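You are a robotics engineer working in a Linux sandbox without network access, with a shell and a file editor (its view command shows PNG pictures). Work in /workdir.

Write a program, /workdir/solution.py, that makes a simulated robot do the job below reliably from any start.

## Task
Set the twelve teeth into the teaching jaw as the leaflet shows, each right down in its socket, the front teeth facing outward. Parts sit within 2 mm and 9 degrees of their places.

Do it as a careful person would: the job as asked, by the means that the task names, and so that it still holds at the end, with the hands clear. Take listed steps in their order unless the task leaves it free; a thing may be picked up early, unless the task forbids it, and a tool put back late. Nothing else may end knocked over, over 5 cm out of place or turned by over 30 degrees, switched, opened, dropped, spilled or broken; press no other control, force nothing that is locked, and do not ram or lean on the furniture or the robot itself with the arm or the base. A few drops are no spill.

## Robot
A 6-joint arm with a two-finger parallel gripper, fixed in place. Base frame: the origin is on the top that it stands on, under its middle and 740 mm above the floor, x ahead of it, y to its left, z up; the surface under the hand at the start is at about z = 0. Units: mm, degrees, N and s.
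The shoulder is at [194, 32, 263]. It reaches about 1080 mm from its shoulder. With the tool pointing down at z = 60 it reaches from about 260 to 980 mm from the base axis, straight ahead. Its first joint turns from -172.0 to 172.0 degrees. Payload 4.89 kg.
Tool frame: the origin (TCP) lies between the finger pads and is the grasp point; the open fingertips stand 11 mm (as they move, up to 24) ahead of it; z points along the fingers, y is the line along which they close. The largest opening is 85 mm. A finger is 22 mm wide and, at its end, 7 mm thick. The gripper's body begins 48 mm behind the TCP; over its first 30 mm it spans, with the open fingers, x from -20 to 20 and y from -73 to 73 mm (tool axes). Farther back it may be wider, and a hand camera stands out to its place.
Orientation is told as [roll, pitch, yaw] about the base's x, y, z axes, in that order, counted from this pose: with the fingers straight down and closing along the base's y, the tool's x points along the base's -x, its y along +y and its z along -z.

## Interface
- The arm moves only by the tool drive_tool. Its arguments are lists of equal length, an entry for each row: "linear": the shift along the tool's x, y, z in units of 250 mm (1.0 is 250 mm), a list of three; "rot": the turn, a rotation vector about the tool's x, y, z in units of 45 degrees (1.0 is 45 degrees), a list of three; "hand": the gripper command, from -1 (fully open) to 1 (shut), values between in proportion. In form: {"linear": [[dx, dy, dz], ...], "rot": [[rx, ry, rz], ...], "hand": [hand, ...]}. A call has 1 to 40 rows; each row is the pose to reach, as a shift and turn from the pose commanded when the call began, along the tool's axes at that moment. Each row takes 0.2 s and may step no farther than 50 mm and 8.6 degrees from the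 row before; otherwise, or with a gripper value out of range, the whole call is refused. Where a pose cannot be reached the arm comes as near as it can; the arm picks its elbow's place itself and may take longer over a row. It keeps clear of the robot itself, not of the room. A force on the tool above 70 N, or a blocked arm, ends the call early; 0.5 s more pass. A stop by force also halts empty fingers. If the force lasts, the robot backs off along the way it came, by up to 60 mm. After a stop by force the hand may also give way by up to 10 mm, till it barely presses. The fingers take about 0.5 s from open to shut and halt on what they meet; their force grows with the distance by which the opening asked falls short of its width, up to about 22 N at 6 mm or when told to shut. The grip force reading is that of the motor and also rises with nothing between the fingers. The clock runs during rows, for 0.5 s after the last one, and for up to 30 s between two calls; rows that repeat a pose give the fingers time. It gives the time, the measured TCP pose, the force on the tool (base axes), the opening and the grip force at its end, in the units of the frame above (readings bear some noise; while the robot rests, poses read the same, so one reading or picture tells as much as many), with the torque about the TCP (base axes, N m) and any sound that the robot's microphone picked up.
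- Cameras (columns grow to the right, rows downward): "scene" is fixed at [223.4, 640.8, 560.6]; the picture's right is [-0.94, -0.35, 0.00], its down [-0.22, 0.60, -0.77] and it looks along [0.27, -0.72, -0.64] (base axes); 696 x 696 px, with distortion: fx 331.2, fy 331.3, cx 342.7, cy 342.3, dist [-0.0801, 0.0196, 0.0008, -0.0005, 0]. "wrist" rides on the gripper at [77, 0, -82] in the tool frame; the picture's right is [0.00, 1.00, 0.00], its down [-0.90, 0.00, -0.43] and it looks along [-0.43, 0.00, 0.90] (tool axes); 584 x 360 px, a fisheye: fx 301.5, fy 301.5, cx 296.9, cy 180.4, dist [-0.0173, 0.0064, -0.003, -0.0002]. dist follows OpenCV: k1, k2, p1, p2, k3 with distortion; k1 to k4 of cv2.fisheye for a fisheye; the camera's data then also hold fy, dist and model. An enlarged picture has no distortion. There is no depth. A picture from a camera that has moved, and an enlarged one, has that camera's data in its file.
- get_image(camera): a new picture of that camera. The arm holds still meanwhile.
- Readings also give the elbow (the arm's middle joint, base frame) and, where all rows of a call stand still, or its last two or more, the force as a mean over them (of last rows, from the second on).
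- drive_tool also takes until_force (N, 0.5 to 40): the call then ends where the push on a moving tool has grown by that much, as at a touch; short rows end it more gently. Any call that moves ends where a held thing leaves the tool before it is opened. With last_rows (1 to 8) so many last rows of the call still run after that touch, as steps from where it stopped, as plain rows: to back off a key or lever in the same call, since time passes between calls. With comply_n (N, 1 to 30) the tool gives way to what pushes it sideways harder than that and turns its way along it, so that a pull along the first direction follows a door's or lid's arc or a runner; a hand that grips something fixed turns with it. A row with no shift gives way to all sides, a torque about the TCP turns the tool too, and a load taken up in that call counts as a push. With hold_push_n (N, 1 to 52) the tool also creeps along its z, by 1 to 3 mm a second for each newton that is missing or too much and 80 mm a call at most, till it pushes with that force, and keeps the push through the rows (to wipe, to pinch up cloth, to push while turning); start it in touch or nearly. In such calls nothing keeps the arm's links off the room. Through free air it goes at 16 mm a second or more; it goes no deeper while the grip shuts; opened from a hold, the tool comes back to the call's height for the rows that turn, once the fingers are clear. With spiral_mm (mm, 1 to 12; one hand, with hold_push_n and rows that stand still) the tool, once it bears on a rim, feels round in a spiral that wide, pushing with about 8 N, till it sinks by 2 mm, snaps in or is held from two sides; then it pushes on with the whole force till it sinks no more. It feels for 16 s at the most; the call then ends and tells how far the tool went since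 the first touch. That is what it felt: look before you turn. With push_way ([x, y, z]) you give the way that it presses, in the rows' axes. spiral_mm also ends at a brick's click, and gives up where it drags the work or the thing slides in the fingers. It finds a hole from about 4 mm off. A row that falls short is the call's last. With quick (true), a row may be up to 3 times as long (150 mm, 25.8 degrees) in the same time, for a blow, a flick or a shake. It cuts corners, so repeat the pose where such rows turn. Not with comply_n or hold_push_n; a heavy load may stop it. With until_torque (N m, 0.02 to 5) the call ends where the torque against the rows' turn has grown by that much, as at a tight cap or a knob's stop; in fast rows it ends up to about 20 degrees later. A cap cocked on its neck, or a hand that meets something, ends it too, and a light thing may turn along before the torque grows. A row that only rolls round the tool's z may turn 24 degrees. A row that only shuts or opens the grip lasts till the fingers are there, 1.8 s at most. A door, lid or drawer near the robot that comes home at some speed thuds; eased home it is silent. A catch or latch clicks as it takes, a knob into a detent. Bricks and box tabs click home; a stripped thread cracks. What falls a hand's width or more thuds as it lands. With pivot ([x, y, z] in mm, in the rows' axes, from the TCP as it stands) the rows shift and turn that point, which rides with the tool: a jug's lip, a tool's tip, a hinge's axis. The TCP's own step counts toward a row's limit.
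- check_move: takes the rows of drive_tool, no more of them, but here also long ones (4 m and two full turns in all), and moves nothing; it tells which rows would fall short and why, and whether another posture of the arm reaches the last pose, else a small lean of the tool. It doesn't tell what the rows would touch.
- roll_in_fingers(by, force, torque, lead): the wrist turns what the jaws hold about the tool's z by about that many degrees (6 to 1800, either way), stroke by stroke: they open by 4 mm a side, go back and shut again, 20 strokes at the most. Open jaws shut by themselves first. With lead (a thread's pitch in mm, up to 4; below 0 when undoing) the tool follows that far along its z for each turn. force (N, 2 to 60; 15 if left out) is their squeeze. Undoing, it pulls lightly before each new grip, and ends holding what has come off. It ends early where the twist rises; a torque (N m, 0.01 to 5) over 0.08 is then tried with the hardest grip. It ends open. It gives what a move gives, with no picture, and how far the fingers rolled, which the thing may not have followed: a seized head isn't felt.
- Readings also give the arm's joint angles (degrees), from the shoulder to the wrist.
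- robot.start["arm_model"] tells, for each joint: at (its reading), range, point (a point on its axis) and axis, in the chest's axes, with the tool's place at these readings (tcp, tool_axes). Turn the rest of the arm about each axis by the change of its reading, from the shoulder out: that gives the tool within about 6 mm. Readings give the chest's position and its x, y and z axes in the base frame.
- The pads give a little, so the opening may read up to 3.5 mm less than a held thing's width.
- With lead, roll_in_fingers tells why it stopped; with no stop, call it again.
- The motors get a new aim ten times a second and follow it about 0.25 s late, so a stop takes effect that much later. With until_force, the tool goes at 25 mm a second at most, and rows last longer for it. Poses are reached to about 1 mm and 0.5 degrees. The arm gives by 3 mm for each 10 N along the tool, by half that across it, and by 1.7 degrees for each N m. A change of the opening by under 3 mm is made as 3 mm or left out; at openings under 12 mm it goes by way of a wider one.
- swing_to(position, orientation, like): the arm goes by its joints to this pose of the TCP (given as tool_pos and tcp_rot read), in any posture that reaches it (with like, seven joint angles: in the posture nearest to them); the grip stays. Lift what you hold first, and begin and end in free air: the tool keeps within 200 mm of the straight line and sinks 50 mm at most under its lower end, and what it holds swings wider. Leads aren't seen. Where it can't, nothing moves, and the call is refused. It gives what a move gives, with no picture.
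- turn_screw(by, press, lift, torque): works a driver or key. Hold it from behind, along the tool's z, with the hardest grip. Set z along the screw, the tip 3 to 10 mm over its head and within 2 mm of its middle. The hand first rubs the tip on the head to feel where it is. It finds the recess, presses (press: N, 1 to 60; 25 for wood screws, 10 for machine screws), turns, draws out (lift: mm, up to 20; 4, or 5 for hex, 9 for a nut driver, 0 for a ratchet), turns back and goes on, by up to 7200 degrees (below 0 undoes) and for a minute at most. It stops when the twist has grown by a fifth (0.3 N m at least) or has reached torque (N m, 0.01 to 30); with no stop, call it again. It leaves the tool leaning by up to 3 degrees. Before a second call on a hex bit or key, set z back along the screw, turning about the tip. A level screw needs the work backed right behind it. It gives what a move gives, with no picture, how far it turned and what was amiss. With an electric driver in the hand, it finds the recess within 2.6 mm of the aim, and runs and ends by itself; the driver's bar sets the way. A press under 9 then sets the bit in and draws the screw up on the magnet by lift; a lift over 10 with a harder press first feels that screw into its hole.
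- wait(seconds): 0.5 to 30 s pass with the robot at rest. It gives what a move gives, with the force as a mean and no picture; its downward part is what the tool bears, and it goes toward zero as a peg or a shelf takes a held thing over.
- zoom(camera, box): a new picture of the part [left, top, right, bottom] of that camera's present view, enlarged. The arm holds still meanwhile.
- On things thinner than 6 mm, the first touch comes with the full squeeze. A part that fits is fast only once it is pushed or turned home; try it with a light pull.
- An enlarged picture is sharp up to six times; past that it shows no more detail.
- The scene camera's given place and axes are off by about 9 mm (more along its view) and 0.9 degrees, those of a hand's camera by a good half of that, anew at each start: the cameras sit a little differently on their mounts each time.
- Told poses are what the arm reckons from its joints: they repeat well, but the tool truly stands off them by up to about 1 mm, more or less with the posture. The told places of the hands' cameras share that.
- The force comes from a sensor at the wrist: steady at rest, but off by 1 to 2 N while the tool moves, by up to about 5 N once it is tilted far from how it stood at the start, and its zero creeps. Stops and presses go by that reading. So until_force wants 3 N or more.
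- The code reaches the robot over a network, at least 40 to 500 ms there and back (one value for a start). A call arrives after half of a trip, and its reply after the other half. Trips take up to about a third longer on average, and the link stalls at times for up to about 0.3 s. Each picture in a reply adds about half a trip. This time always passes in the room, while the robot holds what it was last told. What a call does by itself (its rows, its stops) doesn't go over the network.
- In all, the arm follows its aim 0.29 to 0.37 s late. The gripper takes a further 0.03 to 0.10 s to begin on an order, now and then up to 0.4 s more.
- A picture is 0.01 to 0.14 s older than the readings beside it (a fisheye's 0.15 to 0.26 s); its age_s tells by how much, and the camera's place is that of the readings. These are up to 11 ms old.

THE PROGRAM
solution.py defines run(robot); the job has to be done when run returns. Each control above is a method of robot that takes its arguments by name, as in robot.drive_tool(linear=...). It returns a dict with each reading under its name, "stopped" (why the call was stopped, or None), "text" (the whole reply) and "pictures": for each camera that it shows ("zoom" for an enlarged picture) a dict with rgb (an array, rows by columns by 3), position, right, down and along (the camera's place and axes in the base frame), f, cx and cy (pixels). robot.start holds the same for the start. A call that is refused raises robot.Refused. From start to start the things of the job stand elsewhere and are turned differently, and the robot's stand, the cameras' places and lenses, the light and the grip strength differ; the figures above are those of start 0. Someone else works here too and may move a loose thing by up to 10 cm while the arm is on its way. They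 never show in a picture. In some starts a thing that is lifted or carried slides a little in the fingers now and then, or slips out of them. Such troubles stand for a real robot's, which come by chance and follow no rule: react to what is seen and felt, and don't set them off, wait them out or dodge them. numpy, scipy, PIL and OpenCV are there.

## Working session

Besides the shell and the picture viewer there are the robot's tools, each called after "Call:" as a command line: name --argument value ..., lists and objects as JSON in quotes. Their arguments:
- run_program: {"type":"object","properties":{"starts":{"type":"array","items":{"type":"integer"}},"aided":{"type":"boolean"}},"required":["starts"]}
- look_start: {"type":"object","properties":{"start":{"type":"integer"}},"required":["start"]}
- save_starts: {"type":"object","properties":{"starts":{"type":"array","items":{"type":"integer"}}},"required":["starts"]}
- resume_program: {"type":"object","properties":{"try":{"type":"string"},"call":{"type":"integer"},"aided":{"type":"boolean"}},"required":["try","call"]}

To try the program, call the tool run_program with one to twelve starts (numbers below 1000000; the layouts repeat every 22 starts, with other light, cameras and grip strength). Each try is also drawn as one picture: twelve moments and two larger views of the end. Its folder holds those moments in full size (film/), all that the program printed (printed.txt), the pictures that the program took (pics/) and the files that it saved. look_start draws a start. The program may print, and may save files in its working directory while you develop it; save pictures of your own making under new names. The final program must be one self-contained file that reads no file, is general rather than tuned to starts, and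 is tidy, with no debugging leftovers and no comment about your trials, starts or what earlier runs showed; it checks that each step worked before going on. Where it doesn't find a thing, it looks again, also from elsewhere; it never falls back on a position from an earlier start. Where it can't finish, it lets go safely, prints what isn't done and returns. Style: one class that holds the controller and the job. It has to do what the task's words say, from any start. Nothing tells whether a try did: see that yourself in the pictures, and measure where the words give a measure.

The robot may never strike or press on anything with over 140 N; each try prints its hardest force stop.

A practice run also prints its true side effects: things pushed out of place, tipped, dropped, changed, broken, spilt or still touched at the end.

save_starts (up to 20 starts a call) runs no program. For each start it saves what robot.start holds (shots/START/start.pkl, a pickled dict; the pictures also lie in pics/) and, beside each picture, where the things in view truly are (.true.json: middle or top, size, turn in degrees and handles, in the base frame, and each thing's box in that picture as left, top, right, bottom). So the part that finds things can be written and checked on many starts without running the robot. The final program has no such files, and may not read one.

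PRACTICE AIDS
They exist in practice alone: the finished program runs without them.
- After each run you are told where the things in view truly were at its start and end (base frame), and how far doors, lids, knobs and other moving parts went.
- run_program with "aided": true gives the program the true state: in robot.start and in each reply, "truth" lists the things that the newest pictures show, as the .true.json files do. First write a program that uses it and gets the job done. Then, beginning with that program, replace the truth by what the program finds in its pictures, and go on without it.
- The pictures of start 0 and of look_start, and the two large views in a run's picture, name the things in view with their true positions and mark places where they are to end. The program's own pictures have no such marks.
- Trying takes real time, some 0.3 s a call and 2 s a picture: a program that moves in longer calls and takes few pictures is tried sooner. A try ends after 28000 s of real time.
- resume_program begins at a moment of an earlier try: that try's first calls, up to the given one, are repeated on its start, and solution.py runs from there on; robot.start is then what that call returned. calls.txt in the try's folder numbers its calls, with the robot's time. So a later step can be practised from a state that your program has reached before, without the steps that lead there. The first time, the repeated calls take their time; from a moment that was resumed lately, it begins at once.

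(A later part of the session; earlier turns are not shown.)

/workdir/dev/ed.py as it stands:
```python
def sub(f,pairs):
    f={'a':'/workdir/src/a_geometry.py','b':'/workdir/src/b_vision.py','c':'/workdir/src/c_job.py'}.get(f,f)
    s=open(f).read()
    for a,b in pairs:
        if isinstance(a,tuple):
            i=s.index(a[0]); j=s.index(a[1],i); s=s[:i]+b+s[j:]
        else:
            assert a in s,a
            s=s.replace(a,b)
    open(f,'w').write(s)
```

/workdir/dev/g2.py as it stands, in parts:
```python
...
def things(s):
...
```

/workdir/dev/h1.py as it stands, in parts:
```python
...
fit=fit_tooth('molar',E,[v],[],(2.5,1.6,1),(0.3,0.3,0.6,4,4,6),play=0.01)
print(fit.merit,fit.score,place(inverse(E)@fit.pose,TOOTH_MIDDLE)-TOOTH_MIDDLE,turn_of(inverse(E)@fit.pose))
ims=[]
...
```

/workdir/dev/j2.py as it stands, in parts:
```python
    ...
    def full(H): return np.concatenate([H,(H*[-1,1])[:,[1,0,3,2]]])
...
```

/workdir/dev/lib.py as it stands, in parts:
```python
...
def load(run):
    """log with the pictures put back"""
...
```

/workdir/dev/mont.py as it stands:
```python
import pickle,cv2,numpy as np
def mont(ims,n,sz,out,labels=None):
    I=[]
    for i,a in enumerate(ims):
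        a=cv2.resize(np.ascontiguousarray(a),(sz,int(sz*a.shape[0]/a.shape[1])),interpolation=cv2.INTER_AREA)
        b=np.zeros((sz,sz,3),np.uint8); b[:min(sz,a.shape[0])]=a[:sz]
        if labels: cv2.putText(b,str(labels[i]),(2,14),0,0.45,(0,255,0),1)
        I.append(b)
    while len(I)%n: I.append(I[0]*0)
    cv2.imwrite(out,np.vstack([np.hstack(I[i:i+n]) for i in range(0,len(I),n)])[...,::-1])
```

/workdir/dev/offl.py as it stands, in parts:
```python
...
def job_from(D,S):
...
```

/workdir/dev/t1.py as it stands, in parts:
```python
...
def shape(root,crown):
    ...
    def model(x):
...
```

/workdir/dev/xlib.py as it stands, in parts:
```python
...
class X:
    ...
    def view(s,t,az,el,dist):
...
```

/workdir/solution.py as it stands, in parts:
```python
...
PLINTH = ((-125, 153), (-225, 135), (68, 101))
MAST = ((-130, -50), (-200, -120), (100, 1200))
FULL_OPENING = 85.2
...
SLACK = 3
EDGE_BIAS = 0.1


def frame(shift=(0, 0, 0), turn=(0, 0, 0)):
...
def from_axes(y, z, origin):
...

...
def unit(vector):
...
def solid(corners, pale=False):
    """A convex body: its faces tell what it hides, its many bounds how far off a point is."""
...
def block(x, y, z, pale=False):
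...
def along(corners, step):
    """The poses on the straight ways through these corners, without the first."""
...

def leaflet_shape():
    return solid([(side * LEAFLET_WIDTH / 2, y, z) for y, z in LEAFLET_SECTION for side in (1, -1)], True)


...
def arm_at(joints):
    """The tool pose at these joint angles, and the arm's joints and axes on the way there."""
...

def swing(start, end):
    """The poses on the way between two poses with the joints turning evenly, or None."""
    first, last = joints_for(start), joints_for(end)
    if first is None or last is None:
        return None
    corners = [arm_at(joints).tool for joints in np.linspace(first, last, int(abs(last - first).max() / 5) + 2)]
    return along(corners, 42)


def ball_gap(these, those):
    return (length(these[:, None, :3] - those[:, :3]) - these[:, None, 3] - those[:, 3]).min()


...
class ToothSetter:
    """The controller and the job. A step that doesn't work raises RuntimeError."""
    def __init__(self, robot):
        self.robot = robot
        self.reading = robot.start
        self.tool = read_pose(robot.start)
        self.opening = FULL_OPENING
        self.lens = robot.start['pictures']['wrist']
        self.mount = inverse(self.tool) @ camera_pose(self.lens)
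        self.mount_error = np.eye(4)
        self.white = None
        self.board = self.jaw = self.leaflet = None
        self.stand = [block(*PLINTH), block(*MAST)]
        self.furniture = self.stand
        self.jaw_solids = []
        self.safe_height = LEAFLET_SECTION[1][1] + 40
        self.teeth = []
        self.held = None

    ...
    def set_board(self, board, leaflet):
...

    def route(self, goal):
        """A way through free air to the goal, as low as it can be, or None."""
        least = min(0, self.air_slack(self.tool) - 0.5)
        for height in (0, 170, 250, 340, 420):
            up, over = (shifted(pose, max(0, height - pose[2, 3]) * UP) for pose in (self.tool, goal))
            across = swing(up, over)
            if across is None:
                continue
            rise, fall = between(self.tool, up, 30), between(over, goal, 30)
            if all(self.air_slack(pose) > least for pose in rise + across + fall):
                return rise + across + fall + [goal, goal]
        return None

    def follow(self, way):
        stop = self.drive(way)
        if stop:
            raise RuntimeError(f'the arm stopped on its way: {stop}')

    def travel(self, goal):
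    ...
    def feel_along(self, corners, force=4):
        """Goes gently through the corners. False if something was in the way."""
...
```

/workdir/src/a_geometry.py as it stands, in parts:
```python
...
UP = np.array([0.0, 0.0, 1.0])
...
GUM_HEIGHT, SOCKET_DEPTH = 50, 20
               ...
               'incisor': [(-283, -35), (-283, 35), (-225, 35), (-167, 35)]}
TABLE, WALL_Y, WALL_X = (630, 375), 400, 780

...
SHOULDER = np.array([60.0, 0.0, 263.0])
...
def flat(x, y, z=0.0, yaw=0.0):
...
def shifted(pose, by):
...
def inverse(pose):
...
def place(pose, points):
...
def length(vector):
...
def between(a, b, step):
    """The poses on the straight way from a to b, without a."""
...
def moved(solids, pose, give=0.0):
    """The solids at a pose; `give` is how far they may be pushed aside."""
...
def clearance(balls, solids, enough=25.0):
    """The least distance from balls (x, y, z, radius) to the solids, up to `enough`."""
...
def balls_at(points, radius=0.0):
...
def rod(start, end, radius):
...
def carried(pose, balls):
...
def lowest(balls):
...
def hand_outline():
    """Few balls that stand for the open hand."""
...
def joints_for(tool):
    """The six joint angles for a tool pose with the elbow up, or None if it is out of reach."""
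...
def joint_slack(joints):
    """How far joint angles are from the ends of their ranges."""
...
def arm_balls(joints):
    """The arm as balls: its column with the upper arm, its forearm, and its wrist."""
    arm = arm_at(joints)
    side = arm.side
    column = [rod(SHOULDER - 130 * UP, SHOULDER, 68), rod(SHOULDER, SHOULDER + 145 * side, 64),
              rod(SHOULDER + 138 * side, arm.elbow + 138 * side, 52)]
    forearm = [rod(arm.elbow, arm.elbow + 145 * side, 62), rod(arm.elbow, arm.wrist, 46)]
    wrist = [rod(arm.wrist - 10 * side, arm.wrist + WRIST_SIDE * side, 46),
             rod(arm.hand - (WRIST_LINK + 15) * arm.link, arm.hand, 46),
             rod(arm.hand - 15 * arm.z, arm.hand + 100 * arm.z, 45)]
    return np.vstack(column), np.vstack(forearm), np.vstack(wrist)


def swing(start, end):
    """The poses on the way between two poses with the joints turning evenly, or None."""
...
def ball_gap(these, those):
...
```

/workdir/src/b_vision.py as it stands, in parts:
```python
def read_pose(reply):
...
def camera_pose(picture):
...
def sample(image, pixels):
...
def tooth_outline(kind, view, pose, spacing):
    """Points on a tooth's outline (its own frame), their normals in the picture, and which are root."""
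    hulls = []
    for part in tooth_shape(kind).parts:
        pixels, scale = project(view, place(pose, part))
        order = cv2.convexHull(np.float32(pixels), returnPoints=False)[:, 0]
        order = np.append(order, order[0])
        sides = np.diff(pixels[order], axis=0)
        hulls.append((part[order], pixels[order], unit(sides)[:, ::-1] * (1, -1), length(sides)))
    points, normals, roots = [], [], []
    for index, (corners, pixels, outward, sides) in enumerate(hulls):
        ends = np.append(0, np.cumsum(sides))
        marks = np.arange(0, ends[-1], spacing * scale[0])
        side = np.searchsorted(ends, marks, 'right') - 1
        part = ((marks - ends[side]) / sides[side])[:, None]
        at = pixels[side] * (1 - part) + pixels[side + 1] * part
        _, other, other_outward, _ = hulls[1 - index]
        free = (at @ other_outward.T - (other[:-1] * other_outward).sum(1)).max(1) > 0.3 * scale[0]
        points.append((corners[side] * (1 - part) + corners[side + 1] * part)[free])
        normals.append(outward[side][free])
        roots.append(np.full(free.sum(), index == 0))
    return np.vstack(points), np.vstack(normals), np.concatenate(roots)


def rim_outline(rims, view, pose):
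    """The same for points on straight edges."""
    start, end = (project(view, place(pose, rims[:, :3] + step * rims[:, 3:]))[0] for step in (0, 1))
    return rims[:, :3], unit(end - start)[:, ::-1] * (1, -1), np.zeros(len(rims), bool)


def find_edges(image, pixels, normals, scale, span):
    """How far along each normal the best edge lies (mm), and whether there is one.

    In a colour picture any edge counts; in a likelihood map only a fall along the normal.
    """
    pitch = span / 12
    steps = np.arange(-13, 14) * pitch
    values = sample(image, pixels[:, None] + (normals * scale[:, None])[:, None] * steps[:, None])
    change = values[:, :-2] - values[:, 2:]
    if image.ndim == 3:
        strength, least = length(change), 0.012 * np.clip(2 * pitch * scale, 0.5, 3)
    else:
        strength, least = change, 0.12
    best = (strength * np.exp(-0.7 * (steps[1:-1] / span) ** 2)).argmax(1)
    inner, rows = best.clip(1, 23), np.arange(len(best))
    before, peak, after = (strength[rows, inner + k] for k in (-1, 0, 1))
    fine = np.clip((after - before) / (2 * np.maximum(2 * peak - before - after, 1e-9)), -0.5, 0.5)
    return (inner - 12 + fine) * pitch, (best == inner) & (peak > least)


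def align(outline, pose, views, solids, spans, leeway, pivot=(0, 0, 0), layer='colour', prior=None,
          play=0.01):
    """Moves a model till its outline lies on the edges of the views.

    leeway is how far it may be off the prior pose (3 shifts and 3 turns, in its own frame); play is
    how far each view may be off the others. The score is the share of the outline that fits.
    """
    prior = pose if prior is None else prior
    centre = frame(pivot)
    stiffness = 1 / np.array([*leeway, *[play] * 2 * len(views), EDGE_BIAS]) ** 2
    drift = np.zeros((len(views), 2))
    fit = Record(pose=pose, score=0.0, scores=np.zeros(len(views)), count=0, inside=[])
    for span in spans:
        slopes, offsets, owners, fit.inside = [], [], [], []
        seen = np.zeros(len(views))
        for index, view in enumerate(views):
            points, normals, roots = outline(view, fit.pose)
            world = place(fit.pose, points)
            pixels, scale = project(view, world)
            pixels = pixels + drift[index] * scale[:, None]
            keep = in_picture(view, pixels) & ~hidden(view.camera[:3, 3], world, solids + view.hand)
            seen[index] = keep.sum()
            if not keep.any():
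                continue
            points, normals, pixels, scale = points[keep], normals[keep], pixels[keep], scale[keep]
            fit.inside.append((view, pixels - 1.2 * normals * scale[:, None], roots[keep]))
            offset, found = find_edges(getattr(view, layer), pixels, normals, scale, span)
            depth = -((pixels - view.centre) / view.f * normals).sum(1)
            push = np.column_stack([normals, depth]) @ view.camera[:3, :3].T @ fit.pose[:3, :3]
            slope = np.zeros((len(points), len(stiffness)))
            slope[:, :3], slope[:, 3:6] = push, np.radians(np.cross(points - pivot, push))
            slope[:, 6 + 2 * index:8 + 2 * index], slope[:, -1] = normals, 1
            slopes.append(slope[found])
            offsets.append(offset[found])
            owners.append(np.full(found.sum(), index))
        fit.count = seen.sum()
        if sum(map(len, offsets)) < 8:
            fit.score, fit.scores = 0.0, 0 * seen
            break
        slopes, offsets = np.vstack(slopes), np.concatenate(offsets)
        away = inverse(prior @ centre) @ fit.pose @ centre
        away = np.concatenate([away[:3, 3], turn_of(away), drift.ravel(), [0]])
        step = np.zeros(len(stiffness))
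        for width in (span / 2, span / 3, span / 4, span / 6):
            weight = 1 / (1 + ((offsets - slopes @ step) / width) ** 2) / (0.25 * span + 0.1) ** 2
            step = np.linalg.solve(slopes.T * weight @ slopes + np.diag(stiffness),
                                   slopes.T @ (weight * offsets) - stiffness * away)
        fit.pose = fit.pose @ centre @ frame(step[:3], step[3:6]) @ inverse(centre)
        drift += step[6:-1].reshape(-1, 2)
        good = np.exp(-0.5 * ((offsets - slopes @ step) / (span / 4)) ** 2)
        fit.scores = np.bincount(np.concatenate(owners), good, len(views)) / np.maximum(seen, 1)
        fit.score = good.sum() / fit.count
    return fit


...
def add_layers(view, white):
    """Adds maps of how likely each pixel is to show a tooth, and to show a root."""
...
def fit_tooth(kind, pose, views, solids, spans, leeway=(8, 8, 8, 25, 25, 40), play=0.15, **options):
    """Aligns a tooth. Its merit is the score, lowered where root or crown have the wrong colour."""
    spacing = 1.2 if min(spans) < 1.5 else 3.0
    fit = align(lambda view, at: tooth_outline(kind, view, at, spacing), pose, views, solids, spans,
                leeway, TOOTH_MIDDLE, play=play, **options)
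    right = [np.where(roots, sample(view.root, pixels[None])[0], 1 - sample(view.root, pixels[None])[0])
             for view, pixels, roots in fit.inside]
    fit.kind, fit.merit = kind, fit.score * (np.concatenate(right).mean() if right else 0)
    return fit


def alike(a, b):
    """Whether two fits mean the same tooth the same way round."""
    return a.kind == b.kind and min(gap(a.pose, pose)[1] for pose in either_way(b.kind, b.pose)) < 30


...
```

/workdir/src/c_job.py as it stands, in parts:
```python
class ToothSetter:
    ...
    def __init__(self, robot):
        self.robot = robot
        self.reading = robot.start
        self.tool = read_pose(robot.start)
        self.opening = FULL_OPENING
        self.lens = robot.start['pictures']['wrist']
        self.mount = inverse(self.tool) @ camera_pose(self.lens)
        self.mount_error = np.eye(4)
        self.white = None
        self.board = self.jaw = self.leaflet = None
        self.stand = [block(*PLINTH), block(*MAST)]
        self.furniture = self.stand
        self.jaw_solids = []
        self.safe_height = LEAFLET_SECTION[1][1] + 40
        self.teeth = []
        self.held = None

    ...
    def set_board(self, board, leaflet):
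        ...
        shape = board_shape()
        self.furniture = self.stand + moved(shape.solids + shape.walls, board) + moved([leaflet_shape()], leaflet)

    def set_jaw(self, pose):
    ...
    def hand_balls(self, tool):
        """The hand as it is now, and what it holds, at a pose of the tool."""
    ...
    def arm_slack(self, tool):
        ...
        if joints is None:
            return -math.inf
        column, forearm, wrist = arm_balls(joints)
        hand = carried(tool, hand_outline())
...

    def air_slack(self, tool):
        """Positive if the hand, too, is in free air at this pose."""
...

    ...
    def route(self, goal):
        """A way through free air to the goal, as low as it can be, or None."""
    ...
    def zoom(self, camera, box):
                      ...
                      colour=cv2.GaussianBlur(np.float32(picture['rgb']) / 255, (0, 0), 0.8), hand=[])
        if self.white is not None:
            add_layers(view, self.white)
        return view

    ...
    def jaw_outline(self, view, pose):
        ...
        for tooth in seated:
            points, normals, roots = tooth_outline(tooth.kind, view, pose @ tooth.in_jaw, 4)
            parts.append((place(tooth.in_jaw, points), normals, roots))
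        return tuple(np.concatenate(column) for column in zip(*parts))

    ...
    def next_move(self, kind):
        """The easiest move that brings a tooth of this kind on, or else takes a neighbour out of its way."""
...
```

View /workdir/m1.png

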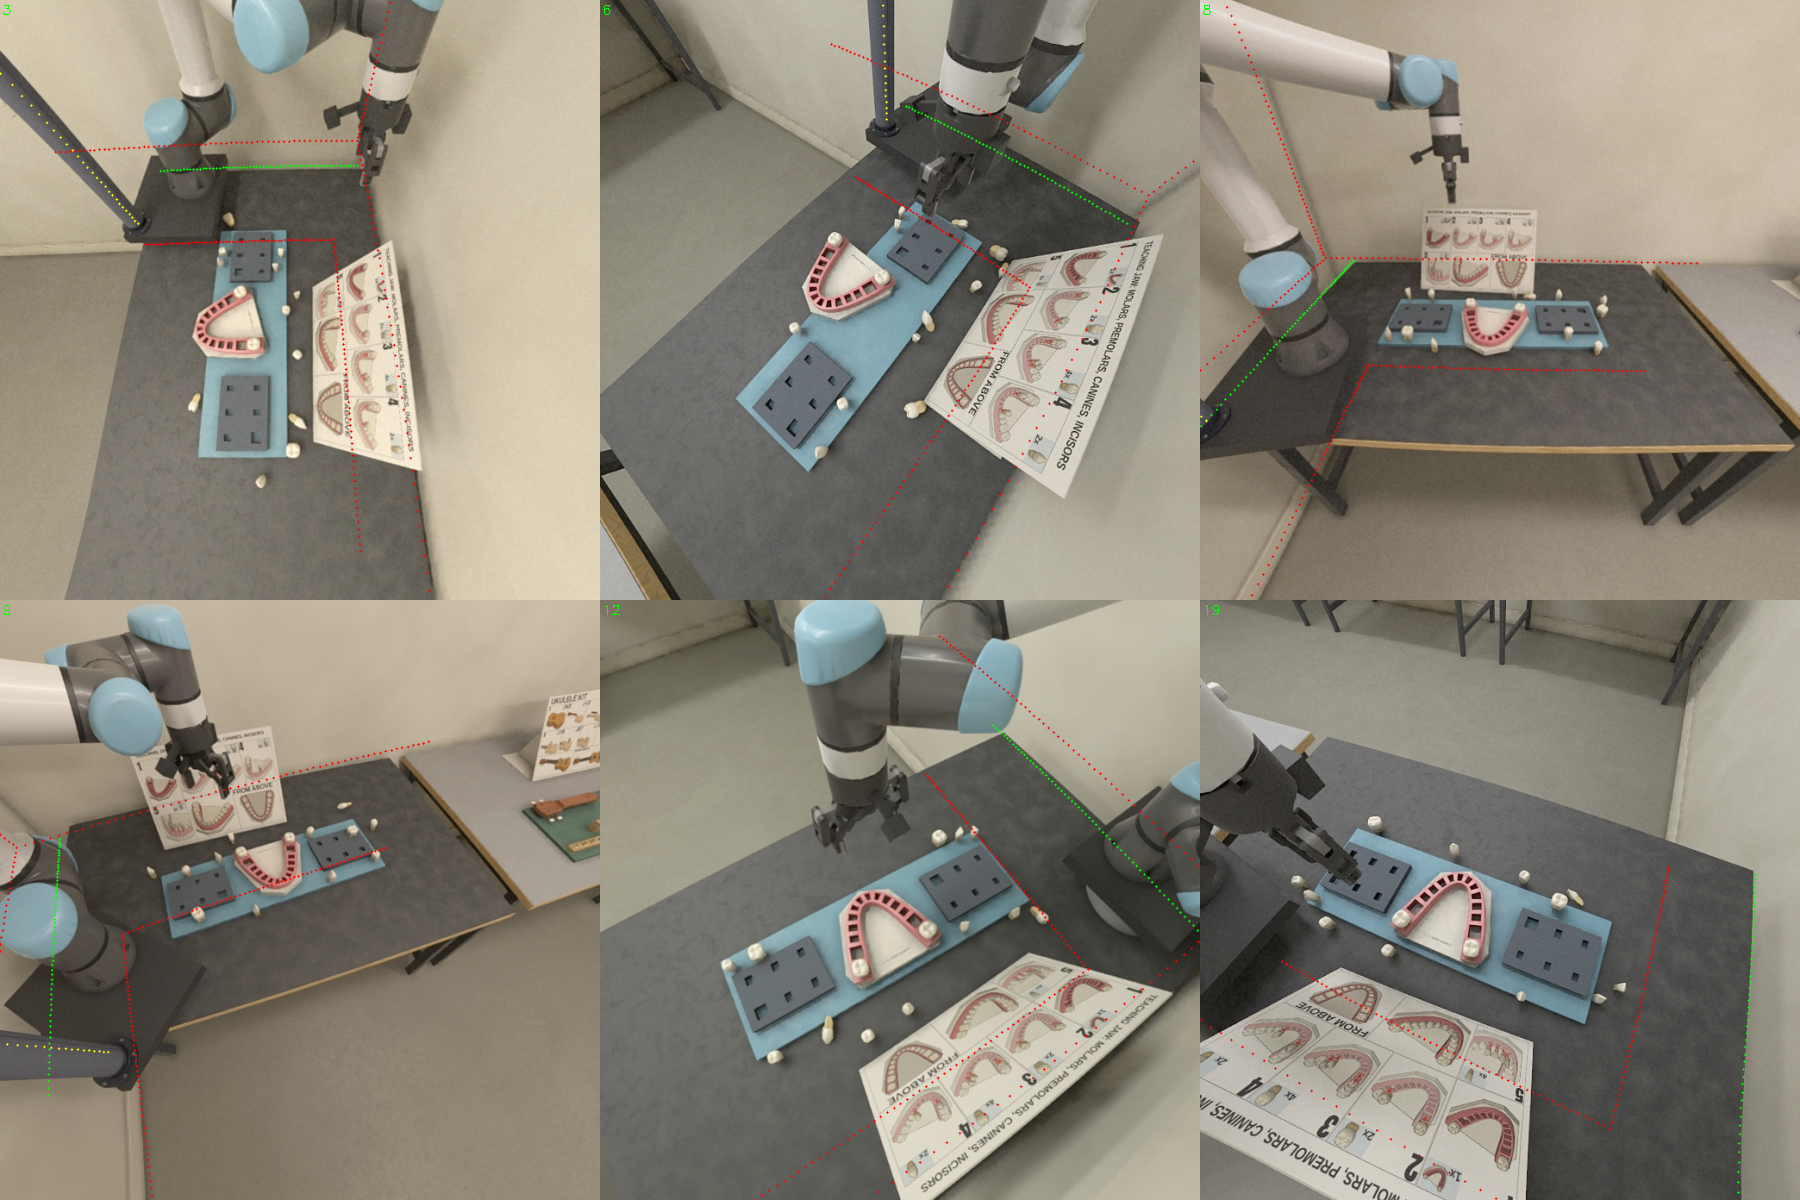

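```bash
cd /workdir && cat > dev/h4.py <<'E'
exec(open('/workdir/dev/offl.py').read().split("if __name__")[0])
for s,off,pts in ((19,(1200,600),[(1680,745),(1668,830)]),(8,(1200,0),[(1262,555),(1318,465)]),(9,(0,600),[(135,1100),(140,1180)]),(6,(600,0),[(720,110),(850,160)]),(12,(600,600),[(640,655),(760,630),(900,765)])):
    S=pickle.load(open(f'shots/{s}/start.pkl','rb')); p=S['pictures']['scene']
    C=camera_pose(p); th=things(s); b=[t for t in th if t['name']=='tooth board'][0]; l=[t for t in th if t['name']=='leaflet'][0]
    B=flat(*b['centre'][:2],0,b['yaw'])
    if place(inverse(B),l['centre'])[1]<0: B=B@flat(0,0,0,180)
    K=np.array([[p['f'],0,p['cx']],[0,p.get('fy',p['f']),p['cy']],[0,0,1.]])
    u=cv2.undistortPoints(((np.array(pts,float)-off)*1.16)[:,None],K,np.array(p['dist'],float))[:,0]
    for q in u:
        r=C[:3,:3]@np.append(q,1); print(s,place(inverse(B),C[:3,3]+r*(-740-C[2,3])/r[2]))
D=load('014_start3')
for k,c in ((2,211),(3,221)):
    j=job_from(D,D['scenes'][k]); j.reading=D['log'][c][2]
    p=j.next_move('molar'); g=p.take.empty[-1]; print(g[:3,3],joints_for(g),j.air_slack(g),j.air_slack(j.tool),j.safe_height,j.route(g) is None, j.reading['opening'])
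for r in ('012_start3','014_start3'):
    D=load(r); cam=np.array(D['log'][0][2]['pictures']['scene']['position'])
    print(min(ball_gap(np.vstack(arm_balls(joints_for(read_pose(o)))),balls_at(cam)) for n,k,o in D['log'] if n=='drive_tool'))
E
python3 dev/h4.py
```

```text
19 [ -737.41 -1999.56  -740.  ]
19 [ -756.84 -1164.45  -740.  ]
8 [-842.11 -473.34 -740.  ]
8 [-804.   -164.99 -740.  ]
9 [-824.31 -405.56 -740.  ]
9 [-838.77 -680.96 -740.  ]
6 [ -690.45 -2339.44  -740.  ]
6 [ -899.8  -1044.21  -740.  ]
12 [  387.2  -3148.19  -740.  ]
12 [ -539.77 -2926.56  -740.  ]
12 [ -711.88 -1037.62  -740.  ]
[  12.12 -767.47  116.16] [-103.89   47.5    71.94  119.87   89.1   -17.32] 10.0 7.231830842285476 90.5791404338294 True 85.3
[  27.02 -565.15  115.51] [-86.96  38.57 109.38 143.81 144.45 -85.9 ] 8.96693976477954 10.0 90.5791404338294 True 85.3
143.5029986172963
143.718228578812
```

```bash
cd /workdir && cat > dev/h5.py <<'E'
exec(open('/workdir/dev/offl.py').read().split("if __name__")[0])
D=load('014_start3')
j=job_from(D,D['scenes'][2]); j.reading=D['log'][211][2]
p=j.next_move('molar'); g=p.take.empty[-1]
print(j.tool[:3,3])
for h in (0,170,250):
    up, over = (shifted(pose, max(0, h - pose[2, 3]) * UP) for pose in (j.tool, g))
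    across = swing(up, over); rise, fall = between(j.tool, up, 30), between(over, g, 30)
    print([round(float(j.air_slack(q))) for q in rise+across+fall])
for q in across:
    J=joints_for(q); c,f,w=arm_balls(J); hand=carried(q,hand_outline()); b=j.hand_balls(q)
    print(J,'sl j%.0f self %.0f %.0f furn %.0f low %.0f hand %.0f'%(joint_slack(J),ball_gap(np.vstack([hand,w]),c)-9,ball_gap(hand,f)-7,clearance(np.vstack([f,w]),j.furniture)-15,lowest(b)-j.safe_height,clearance(b,j.furniture)-10))
E
python3 dev/h5.py
```

```text
[  41.8 -554.3  112.9]
[7, 5, 2, 0, -2, -4, -5, -6, -6, -6, -6, -5, -4, -3, -2, 0, 2, 5, 7, 10, 10, 10, 10]
[10, 10, 10, 10, 10, 10, 8, 6, 3, 1, -2, -3, -2, -2, -1, -1, 2, 4, 6, 8, 10, 10, 10, 10, 10]
[10, 10, 10, 10, 10, 10, 10, 10, 10, 10, 10, 10, 7, 5, 2, -1, -4, -6, -10, -9, -9, -8, -6, -4, -1, 2, 7, 10, 10, 10, 10]
[ -96.13   14.02  110.95  136.09  112.36 -113.72] sl j50 self 246 69 furn 10 low 144 hand 15
[ -96.52   15.33  108.6   134.51  111.2  -108.9 ] sl j52 self 251 71 furn 10 low 143 hand 15
[ -96.91   16.65  106.25  132.94  110.04 -104.08] sl j55 self 256 72 furn 10 low 142 hand 15
[-97.3   17.96 103.9  131.37 108.88 -99.26] sl j57 self 261 73 furn 10 low 141 hand 15
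[-97.69  19.27 101.55 129.79 107.71 -94.44] sl j58 self 264 70 furn 10 low 141 hand 15
[-98.07  20.58  99.19 128.22 106.55 -89.62] sl j59 self 267 67 furn 10 low 140 hand 15
[-98.46  21.89  96.84 126.65 105.39 -84.8 ] sl j61 self 270 65 furn 10 low 140 hand 15
[-98.85  23.21  94.49 125.07 104.22 -79.98] sl j62 self 271 64 furn 7 low 140 hand 15
[-99.24  24.52  92.14 123.5  103.06 -75.16] sl j63 self 272 63 furn 5 low 140 hand 15
[-99.63  25.83  89.79 121.92 101.9  -70.34] sl j64 self 272 63 furn 2 low 140 hand 15
[-100.01   27.14   87.44  120.35  100.73  -65.52] sl j65 self 272 64 furn -1 low 141 hand 15
[-100.4    28.45   85.09  118.78   99.57  -60.7 ] sl j66 self 272 66 furn -4 low 141 hand 15
[-100.79   29.77   82.74  117.2    98.41  -55.88] sl j68 self 272 68 furn -6 low 142 hand 15
[-101.18   31.08   80.38  115.63   97.24  -51.06] sl j68 self 272 70 furn -10 low 143 hand 15
[-101.57   32.39   78.03  114.06   96.08  -46.24] sl j66 self 271 73 furn -9 low 144 hand 15
[-101.95   33.7    75.68  112.48   94.92  -41.42] sl j64 self 271 76 furn -9 low 145 hand 15
[-102.34   35.02   73.33  110.91   93.75  -36.6 ] sl j61 self 271 79 furn -8 low 146 hand 15
[-102.73   36.33   70.98  109.34   92.59  -31.78] sl j59 self 271 84 furn -6 low 146 hand 15
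[-103.12   37.64   68.63  107.76   91.43  -26.96] sl j57 self 271 88 furn -4 low 147 hand 15
[-103.5    38.95   66.28  106.19   90.26  -22.14] sl j54 self 271 94 furn -1 low 148 hand 15
[-103.89   40.26   63.93  104.61   89.1   -17.32] sl j52 self 271 97 furn 2 low 148 hand 15
```

```bash
cd /workdir && cat src/a_* src/b_* src/c_* > solution.py && cat >> solution.py <<'E'

def run(robot):
    np.set_printoptions(precision=1,suppress=True)
    j=ToothSetter(robot); B=flat(247,-568,0,-85); j.set_board(B,flat(536,-412,0,-83)@flat(0,-96)); j.safe_height=100
    def aim(p,z):
        z=unit(z); best=None
        for r in range(0,360,15):
            T=from_axes(unit(np.cross(z,UP)),z,p)@flat(0,0,0,r)
            if j.air_slack(T)>1:
                sc=T[2,0]
                if best is None or sc>best[0]:
                    if j.route(T): best=(sc,T)
        j.travel(best[1])
    for p,z,d in ((place(B,(-660,230,220)),B[:3,:3]@(-1,0,-.8),B[:3,:3]@(-150,0,0)),(place(B,(-450,345,220)),B[:3,:3]@(0,1,-.8),B[:3,:3]@(0,90,0))):
        try:
            aim(p,z); T=j.tool; ok=j.feel_along([shifted(T,d)],3.5)
            b=carried(inverse(B),j.hand_balls(j.tool)); b=b[b[:,3]==0]
            print(ok,b.min(0),b.max(0),j.reading['ft_force']); j.follow(between(j.tool,T,20)+[T]); robot.get_image(camera='wrist')
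        except Exception as e: print('E',e)
    for p,z in (((380,-330,400),(0,-1,0)),((380,-330,450),(0,-1,.4)),((330,20,450),(-.2,1,0.2))):
        try:
            aim(p,z); robot.get_image(camera='wrist'); print(j.tool[:3,3])
        except Exception as e: print('E',e)
E
```

```text
(no output)
```

Call:
run_program --starts '[6]' --aided true

```text
start 6: the program ran to its end; ended at 23 s after 7 calls; force stops 0; side effects: none; picture: runs/015_start6/film.png
truly, at the start (base frame, mm): teaching jaw middle [146.0, -569.0, 43.0], turned 2.0 degrees; model incisor middle [140.0, -361.0, 36.0], turned -156.0 degrees; model incisor middle [365.0, -543.0, 24.0], turned 7.0 degrees; model incisor middle [412.0, -255.0, 6.0], turned 121.0 degrees; model incisor middle [120.0, -323.0, 36.0], turned 162.0 degrees; model canine middle [378.0, -833.0, 39.0], turned -41.0 degrees; model canine middle [358.0, -495.0, 18.0], turned -178.0 degrees; model premolar middle [388.0, -354.0, 22.0], turned -13.0 degrees; model premolar middle [244.0, -222.0, 8.0], turned 28.0 degrees; model premolar middle [159.0, -712.0, 34.0], turned 71.0 degrees; model premolar middle [347.0, -745.0, 34.0], turned 70.0 degrees; model molar middle [374.0, -228.0, 14.0], turned -178.0 degrees; model molar middle [461.0, -653.0, 14.0], turned 66.0 degrees; tooth board middle [247.0, -568.0, 14.0], turned -85.0 degrees; leaflet middle [536.0, -412.0, 133.0], turned -83.0 degrees
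truly, at the end (base frame, mm): teaching jaw middle [146.0, -569.0, 43.0], turned 2.0 degrees; model incisor middle [140.0, -361.0, 36.0], turned -156.0 degrees; model incisor middle [365.0, -543.0, 24.0], turned 7.0 degrees; model incisor middle [412.0, -255.0, 6.0], turned 121.0 degrees; model incisor middle [120.0, -323.0, 36.0], turned 162.0 degrees; model canine middle [378.0, -833.0, 39.0], turned -41.0 degrees; model canine middle [358.0, -495.0, 18.0], turned -178.0 degrees; model premolar middle [388.0, -354.0, 22.0], turned -13.0 degrees; model premolar middle [244.0, -222.0, 8.0], turned 28.0 degrees; model premolar middle [159.0, -712.0, 34.0], turned 71.0 degrees; model premolar middle [347.0, -745.0, 34.0], turned 70.0 degrees; model molar middle [374.0, -228.0, 14.0], turned -178.0 degrees; model molar middle [461.0, -653.0, 14.0], turned 66.0 degrees
E 'NoneType' object is not subscriptable
E 'NoneType' object is not subscriptable
[ 380.4 -329.7  399.6]
E 'NoneType' object is not subscriptable
[330.1  19.3 450.2]
```

```bash
cd /workdir && ls runs/015_start6/pics; python3 - <<'E'
exec(open('/workdir/dev/lib.py').read())
ims=[cv2.imread(f) for f in sorted(glob.glob('runs/015_start6/pics/*wrist.png'))]
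cv2.imwrite('m1.png',np.hstack(ims))
j=ToothSetter(Record(start=pickle.load(open('shots/6/start.pkl','rb')))); B=flat(247,-568,0,-85); j.set_board(B,flat(536,-412,0,-83)@flat(0,-96)); j.safe_height=100
for p,z in ((place(B,(-660,230,220)),B[:3,:3]@(-1,0,-.8)),(place(B,(-450,345,220)),B[:3,:3]@(0,1,-.8))):
    z=unit(z); T=from_axes(unit(np.cross(z,UP)),z,p); print(p,joints_for(T),[round(float(j.air_slack(T@flat(0,0,0,r)))) for r in range(0,360,45)])
print(j.air_slack(j.tool),j.tool[:3,3])
E
```

```text
000_scene.json
000_scene.png
000_wrist.json
000_wrist.png
004_wrist.json
004_wrist.png
010_wrist.json
010_wrist.png
[418.6  109.53 220.  ] [-32.32  -2.35 133.14  93.63  51.61  39.33] [-5, -5, -5, -5, -5, -5, -5, -5]
[551.47 -89.64 220.  ] [-43.94  11.98 149.2  200.56  53.93 144.35] [10, 2, 6, 10, 10, 10, 6, 10]
10.0 [ 263.5 -381.3  263.1]
```

View /workdir/m1.png

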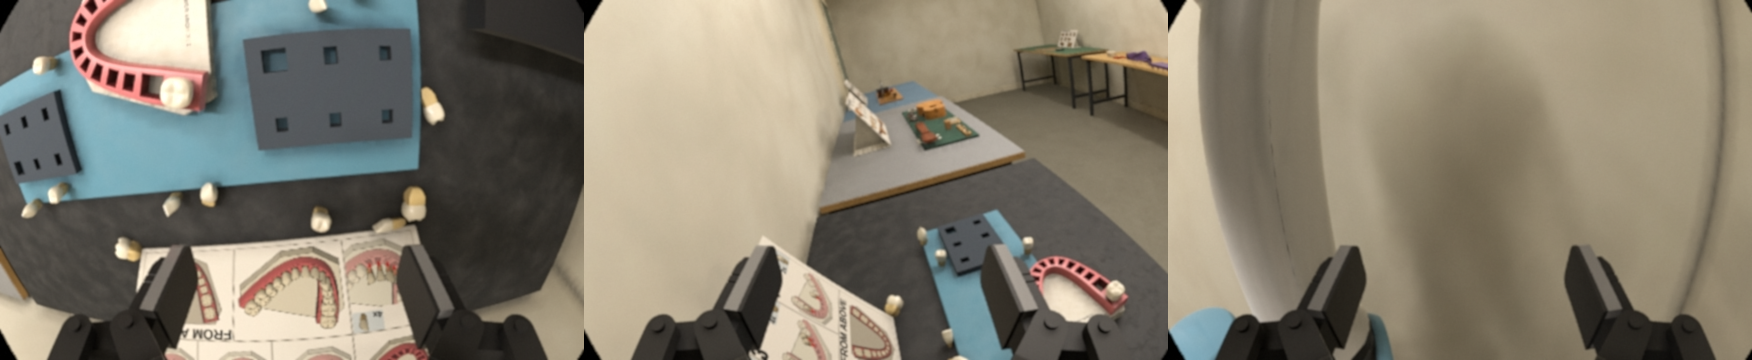

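```bash
cd /workdir && python3 - <<'E'
exec(open('dev/ed.py').read())
sub('a',[(('def swing(start, end):','def ball_gap'),'''def swing(start, end, detour=0):
    """The poses on the way between two poses with the joints turning evenly, or None.

    The detour is added to the joint angles half way.
    """
    first, last = joints_for(start), joints_for(end)
    if first is None or last is None:
        return None
    middle = (first + last) / 2 + detour
    stations = [joints for a, b in ((first, middle), (middle, last))
                for joints in np.linspace(a, b, int(abs(b - a).max() / 5) + 2)[1:]]
    return along([start] + [arm_at(joints).tool for joints in stations], 42)


'''),
("MAST = ((-130, -50), (-200, -120), (100, 1200))","MAST, MAST_RADIUS = (-90, -160), 36"),
('def leaflet_shape():','''def stand_shape():
    mast = [place(flat(*MAST, z, yaw), (MAST_RADIUS, 0, 0)) for yaw in range(0, 360, 45) for z in (100, 1200)]
    return [block(*PLINTH), solid(mast)]


def leaflet_shape():''')])
sub('c',[("[block(*PLINTH), block(*MAST)]","stand_shape()"),
(("    def route(self, goal):","    def follow(self"),'''    def route(self, goal):
        """A way through free air to the goal, as low and direct as it can be, or None."""
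        least = min(0, self.air_slack(self.tool) - 0.5, self.air_slack(goal) - 0.5)
        direct = [(height, 0) for height in (0, 170, 250, 340, 420)]
        for height, detour in direct + list(zip(itertools.cycle((0, 200, 320)), DETOURS)):
            up, over = (shifted(pose, max(0, height - pose[2, 3]) * UP) for pose in (self.tool, goal))
            across = swing(up, over, detour)
            if across is None:
                continue
            way = between(self.tool, up, 30) + across + between(over, goal, 30)
            if all(self.air_slack(pose) > least for pose in way[3::6] + way):
                return way + [goal, goal]
        return None

''')])
sub('a',[("EDGE_BIAS = 0.1\n","EDGE_BIAS = 0.1\nDETOURS = np.random.default_rng(0).normal(size=(45, 6)) * np.linspace(8, 30, 45)[:, None]\n")])
E
cat src/a_* src/b_* src/c_* > solution.py && cat >> solution.py <<'E'

def run(robot):
    np.set_printoptions(precision=1,suppress=True)
    j=ToothSetter(robot); B=flat(264,-459.5,0,-88.6); j.set_board(B,flat(544,-543,0,-91)@flat(0,-96)); j.safe_height=100
    def aim(p,z,up=1):
        z=unit(z); best=None
        for r in range(0,360,15):
            T=from_axes(unit(np.cross(z,UP)),z,p)@flat(0,0,0,r)
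            if j.air_slack(T)>1:
                sc=T[2,0]*up
                if best is None or sc>best[0]:
                    if j.route(T): best=(sc,T)
        j.travel(best[1])
    for p,z,d in ((place(B,(-670,260,220)),B[:3,:3]@(-1,0,-.8),B[:3,:3]@(-150,0,0)),(place(B,(-450,345,220)),B[:3,:3]@(0,1,-.8),B[:3,:3]@(0,90,0))):
        try:
            aim(p,z); T=j.tool; ok=j.feel_along([shifted(T,d)],3.5)
            b=carried(inverse(B),j.hand_balls(j.tool)); b=b[b[:,3]==0]
            print(ok,b.min(0),b.max(0),j.reading['ft_force'],j.reading['stopped']); j.follow(between(j.tool,T,20)+[T])
        except Exception as e: print('E',e)
    for p,z in (((380,-330,500),(0,-1,0)),):
        try:
            aim(p,z,-1); robot.get_image(camera='wrist'); print(j.tool[:3,3])
        except Exception as e: print('E',e)
E
```

```text
(no output)
```

Call:
run_program --starts '[3]' --aided true

```text
start 3: the program ran to its end; ended at 36 s after 11 calls; force stops 0; side effects: none; picture: runs/016_start3/film.png
truly, at the start (base frame, mm): teaching jaw middle [204.0, -466.0, 43.0], turned -72.0 degrees; model incisor middle [168.0, -269.0, 36.0], turned -84.0 degrees; model incisor middle [401.0, -366.0, 24.0], turned 34.0 degrees; model incisor middle [352.0, -233.0, 36.0], turned 172.0 degrees; model incisor middle [337.0, -279.0, 36.0], turned 0.0 degrees; model canine middle [407.0, -705.0, 9.0], turned -72.0 degrees; model canine middle [322.0, -834.0, 27.0], turned -44.0 degrees; model premolar middle [371.0, -419.0, 34.0], turned -177.0 degrees; model premolar middle [172.0, -231.0, 34.0], turned -80.0 degrees; model premolar middle [404.0, -539.0, 22.0], turned -133.0 degrees; model premolar middle [138.0, -665.0, 8.0], turned -106.0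 degrees; model molar middle [169.0, -88.0, 13.0], turned 34.0 degrees; model molar middle [395.0, -767.0, 22.0], turned 0.0 degrees; leaflet middle [544.0, -543.0, 133.0], turned -91.0 degrees
truly, at the end (base frame, mm): teaching jaw middle [204.0, -466.0, 43.0], turned -72.0 degrees; model incisor middle [168.0, -269.0, 36.0], turned -84.0 degrees; model incisor middle [401.0, -366.0, 24.0], turned 34.0 degrees; model incisor middle [352.0, -233.0, 36.0], turned 172.0 degrees; model incisor middle [337.0, -279.0, 36.0], turned 0.0 degrees; model canine middle [407.0, -705.0, 9.0], turned -72.0 degrees; model canine middle [322.0, -834.0, 27.0], turned -44.0 degrees; model premolar middle [371.0, -419.0, 34.0], turned -177.0 degrees; model premolar middle [172.0, -231.0, 34.0], turned -80.0 degrees; model premolar middle [404.0, -539.0, 22.0], turned -133.0 degrees; model premolar middle [138.0, -665.0, 8.0], turned -106.0 degrees; model molar middle [169.0, -88.0, 13.0], turned 34.0 degrees; model molar middle [395.0, -767.0, 22.0], turned 0.0 degrees
False [-761.   204.1  204.1    0. ] [-717.1  316.3  245.     0. ] [-0.3, -0.9, 1.6] stopped in row 17: the force on the tool changed by as much as was asked; the commanded pose now lies on the row's line, as far along as the tool got
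False [-505.6  392.6  205.2    0. ] [-393.4  436.6  246.5    0. ] [-1.4, 1.6, 1.4] stopped in row 18: the force on the tool changed by as much as was asked; the commanded pose now lies on the row's line, as far along as the tool got
[ 379.3 -329.8  499.3]
```

```bash
cd /workdir && cp $(ls runs/016_start3/pics/*wrist.png | tail -1) m1.png; python3 - <<'E'
exec(open('/workdir/dev/lib.py').read())
for s in range(22):
    S=pickle.load(open(f'shots/{s}/start.pkl','rb')); th=things(s)
    b=[t for t in th if t['name']=='tooth board']
    if not b: continue
    b=b[0]; B=flat(*b['centre'][:2],0,b['yaw'])
    c=carried(inverse(B),np.vstack(arm_balls(joints_for(read_pose(S)))))
    print(s,place(inverse(B),SHOULDER)[:2],'xmin %.0f ymax %.0f'%((c[:,0]-c[:,3]).min(),(c[:,1]+c[:,3]).max()))
E
```

```text
1 [ 408.74 -241.03] xmin -74 ymax -63
2 [ 480.85 -268.6 ] xmin 190 ymax 200
4 [ 443.96 -191.08] xmin -40 ymax -98
5 [-491.73 -208.78] xmin -571 ymax -11
6 [-582.14 -136.78] xmin -693 ymax 79
7 [ 475.33 -299.53] xmin -44 ymax 78
8 [-412.7  -229.97] xmin -597 ymax 154
9 [-462.44 -153.66] xmin -647 ymax 95
10 [-475.29  174.85] xmin -543 ymax 284
11 [ 489.13 -240.24] xmin -119 ymax 42
12 [-558.41  163.95] xmin -626 ymax 344
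13 [ 477.6  -247.34] xmin 49 ymax 148
14 [ 457.82 -250.47] xmin 225 ymax 174
16 [ 460.36 -211.63] xmin 67 ymax 61
18 [-479.92 -254.74] xmin -638 ymax 281
19 [513.28 175.54] xmin 59 ymax 244
```

View /workdir/m1.png

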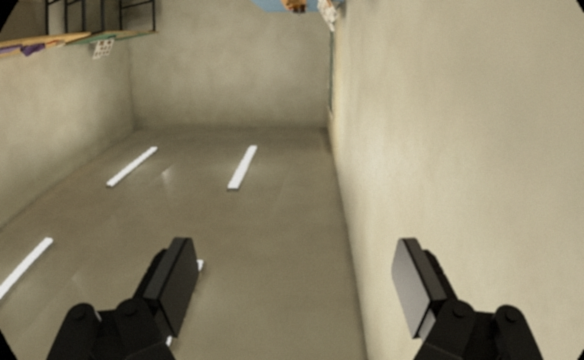

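```bash
cd /workdir
python3 - <<'E'
exec(open('dev/ed.py').read())
sub('a',[("(630, 375), 400, 780","(630, 375), 425, 758"),
(('def stand_shape():','def leaflet_shape'),'''def stand_shape():
    """The mast, the arm's pedestal and the plinth."""
    posts = [solid([place(flat(*centre, z, yaw), (radius, 0, 0)) for yaw in range(0, 360, 45) for z in (100, top)])
             for centre, radius, top in ((MAST, MAST_RADIUS, 1200), (SHOULDER[:2], 72, 250))]
    return posts + [block(*PLINTH)]


'''),
('its column with the upper arm, its forearm','its upper arm, its forearm'),
(('    column = [rod(SHOULDER - 130','    wrist = [rod'),'''    upper_arm = [rod(SHOULDER, SHOULDER + 145 * side, 64), rod(SHOULDER + 138 * side, arm.elbow + 138 * side, 52),
                 balls_at(SHOULDER + 150 * side, 80), balls_at(arm.elbow + 170 * side, 86)]
    forearm = [rod(arm.elbow, arm.elbow + 145 * side, 62), rod(arm.elbow, arm.wrist, 46)]
'''),
('return np.vstack(column), np','return np.vstack(upper_arm), np'),
("EDGE_BIAS = 0.1\n","EDGE_BIAS = 0.1\nROOT, CROWN, NECK, PLAIN = range(4)\n"),
])
sub('b',[
("their normals in the picture, and which are root.","their normals in the picture, and their roles."),
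("    points, normals, roots = [], [], []\n","    from_above = place(inverse(pose), view.camera[:3, 3])[2] > 2 * SOCKET_DEPTH\n    points, normals, roles = [], [], []\n"),
(("        points.append((corners[side]","def rim_outline"),'''        shown = free | (index == CROWN and from_above)
        points.append((corners[side] * (1 - part) + corners[side + 1] * part)[shown])
        normals.append(outward[side][shown])
        roles.append(np.where(free, index, NECK)[shown])
    return np.vstack(points), np.vstack(normals), np.concatenate(roles)


'''),
("np.zeros(len(rims), bool)","np.full(len(rims), PLAIN)"),
(("def find_edges(","def align("),'''def find_edges(view, layer, pixels, normals, roles, scale, span):
    """How far along each normal the best edge lies (mm), and how well its colours suit its role (0 if none).

    In the colour layer any edge counts; in a likelihood map only a fall along the normal.
    """
    pitch = span / 12
    steps = np.arange(-13, 14) * pitch

    def profile(image, shift=0.0):
        return sample(image, pixels[:, None] + (normals * scale[:, None])[:, None] * (steps + shift)[:, None])

    values = profile(getattr(view, layer))
    change = values[:, :-2] - values[:, 2:]
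    if layer == 'colour':
        strength, least = length(change), 0.012 * np.clip(2 * pitch * scale, 0.5, 3)
    else:
        strength, least = change, 0.12
    inside, outside = (profile(view.root, shift)[:, 1:-1] for shift in (-1.1, 0.9))
    suits = np.choose(roles[:, None], [inside, (1 - inside) * (1 - outside), 1 - inside, 1]).clip(0.1, 1)
    best = (strength * suits * np.exp(-0.7 * (steps[1:-1] / span) ** 2)).argmax(1)
    rows = np.arange(len(best))
    for _ in range(3):
        best = best.clip(1, 23)
        before, peak, after = around = [strength[rows, best + k] for k in (-1, 0, 1)]
        climb = np.argmax(around, axis=0) - 1
        best = best + climb
    fine = np.clip((after - before) / (2 * np.maximum(2 * peak - before - after, 1e-9)), -0.5, 0.5)
    return (best - 12 + fine) * pitch, suits[rows, best] * ((climb == 0) & (peak > least))


'''),
(", count=0, inside=[])",", count=0)"),
("slopes, offsets, owners, fit.inside = [], [], [], []","slopes, offsets, owners, trust = [], [], [], []"),
("points, normals, roots = outline(view, fit.pose)","points, normals, roles = outline(view, fit.pose)"),
(("            fit.inside.append(","            depth = -(("),'''            offset, suits = find_edges(view, layer, pixels, normals, roles[keep], scale, span)
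            found = suits > 0
'''),
("            owners.append(np.full(found.sum(), index))\n","            owners.append(np.full(found.sum(), index))\n            trust.append(suits[found])\n"),
("slopes, offsets = np.vstack(slopes), np.concatenate(offsets)","slopes, offsets, trust = np.vstack(slopes), np.concatenate(offsets), np.concatenate(trust)"),
("weight = 1 / (1 + ((offsets","weight = (0.3 + 0.7 * trust) / (1 + ((offsets"),
("good = np.exp(","good = trust * np.exp("),
(('    """Aligns a tooth. Its merit','def alike'),'''    """Aligns a tooth with the views."""
    spacing = 1.2 if min(spans) < 1.5 else 3.0
    fit = align(lambda view, at: tooth_outline(kind, view, at, spacing), pose, views, solids, spans,
                leeway, TOOTH_MIDDLE, play=play, **options)
    fit.kind = kind
    return fit


'''),
(".merit",".score"),
])
sub('c',[(".merit",".score"),
("self.white = None","self.white = np.ones(3)"),
("        if self.white is not None:\n            add_layers(view, self.white)\n","        add_layers(view, self.white)\n"),
("self.furniture = self.stand\n","self.furniture, self.tall = self.stand, self.stand[:1]\n"),
("        self.furniture = self.stand + moved(shape.solids + shape.walls, board) + moved([leaflet_shape()], leaflet)\n",
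 "        self.tall = self.stand[:1] + moved(shape.walls, board) + moved([leaflet_shape()], leaflet)\n        self.furniture = self.stand[1:] + moved(shape.solids, board) + self.tall\n"),
(("        column, forearm, wrist = arm_balls","    def air_slack"),'''        upper_arm, forearm, wrist = arm_balls(joints)
        hand = carried(tool, hand_outline())
        return min(joint_slack(joints), ball_gap(np.vstack([hand, wrist]), upper_arm) - 9, ball_gap(hand, forearm) - 7,
                   clearance(upper_arm, self.tall) - 5,
                   clearance(np.vstack([forearm, wrist]), self.furniture + self.jaw_solids) - 15)

'''),
("points, normals, roots = tooth_outline(tooth.kind, view, pose @ tooth.in_jaw, 4)\n            parts.append((place(tooth.in_jaw, points), normals, roots))",
 "points, normals, roles = tooth_outline(tooth.kind, view, pose @ tooth.in_jaw, 4)\n            crown = roles != ROOT\n            parts.append((place(tooth.in_jaw, points[crown]), normals[crown], roles[crown]))"),
])
E
sed -i 's/fit.merit,fit.score/fit.score/' dev/h1.py; python3 dev/h1.py
```

```text
0.639954001718909 [-0.18 -0.01 -0.3 ] [-0.19 -0.22  0.17]
```

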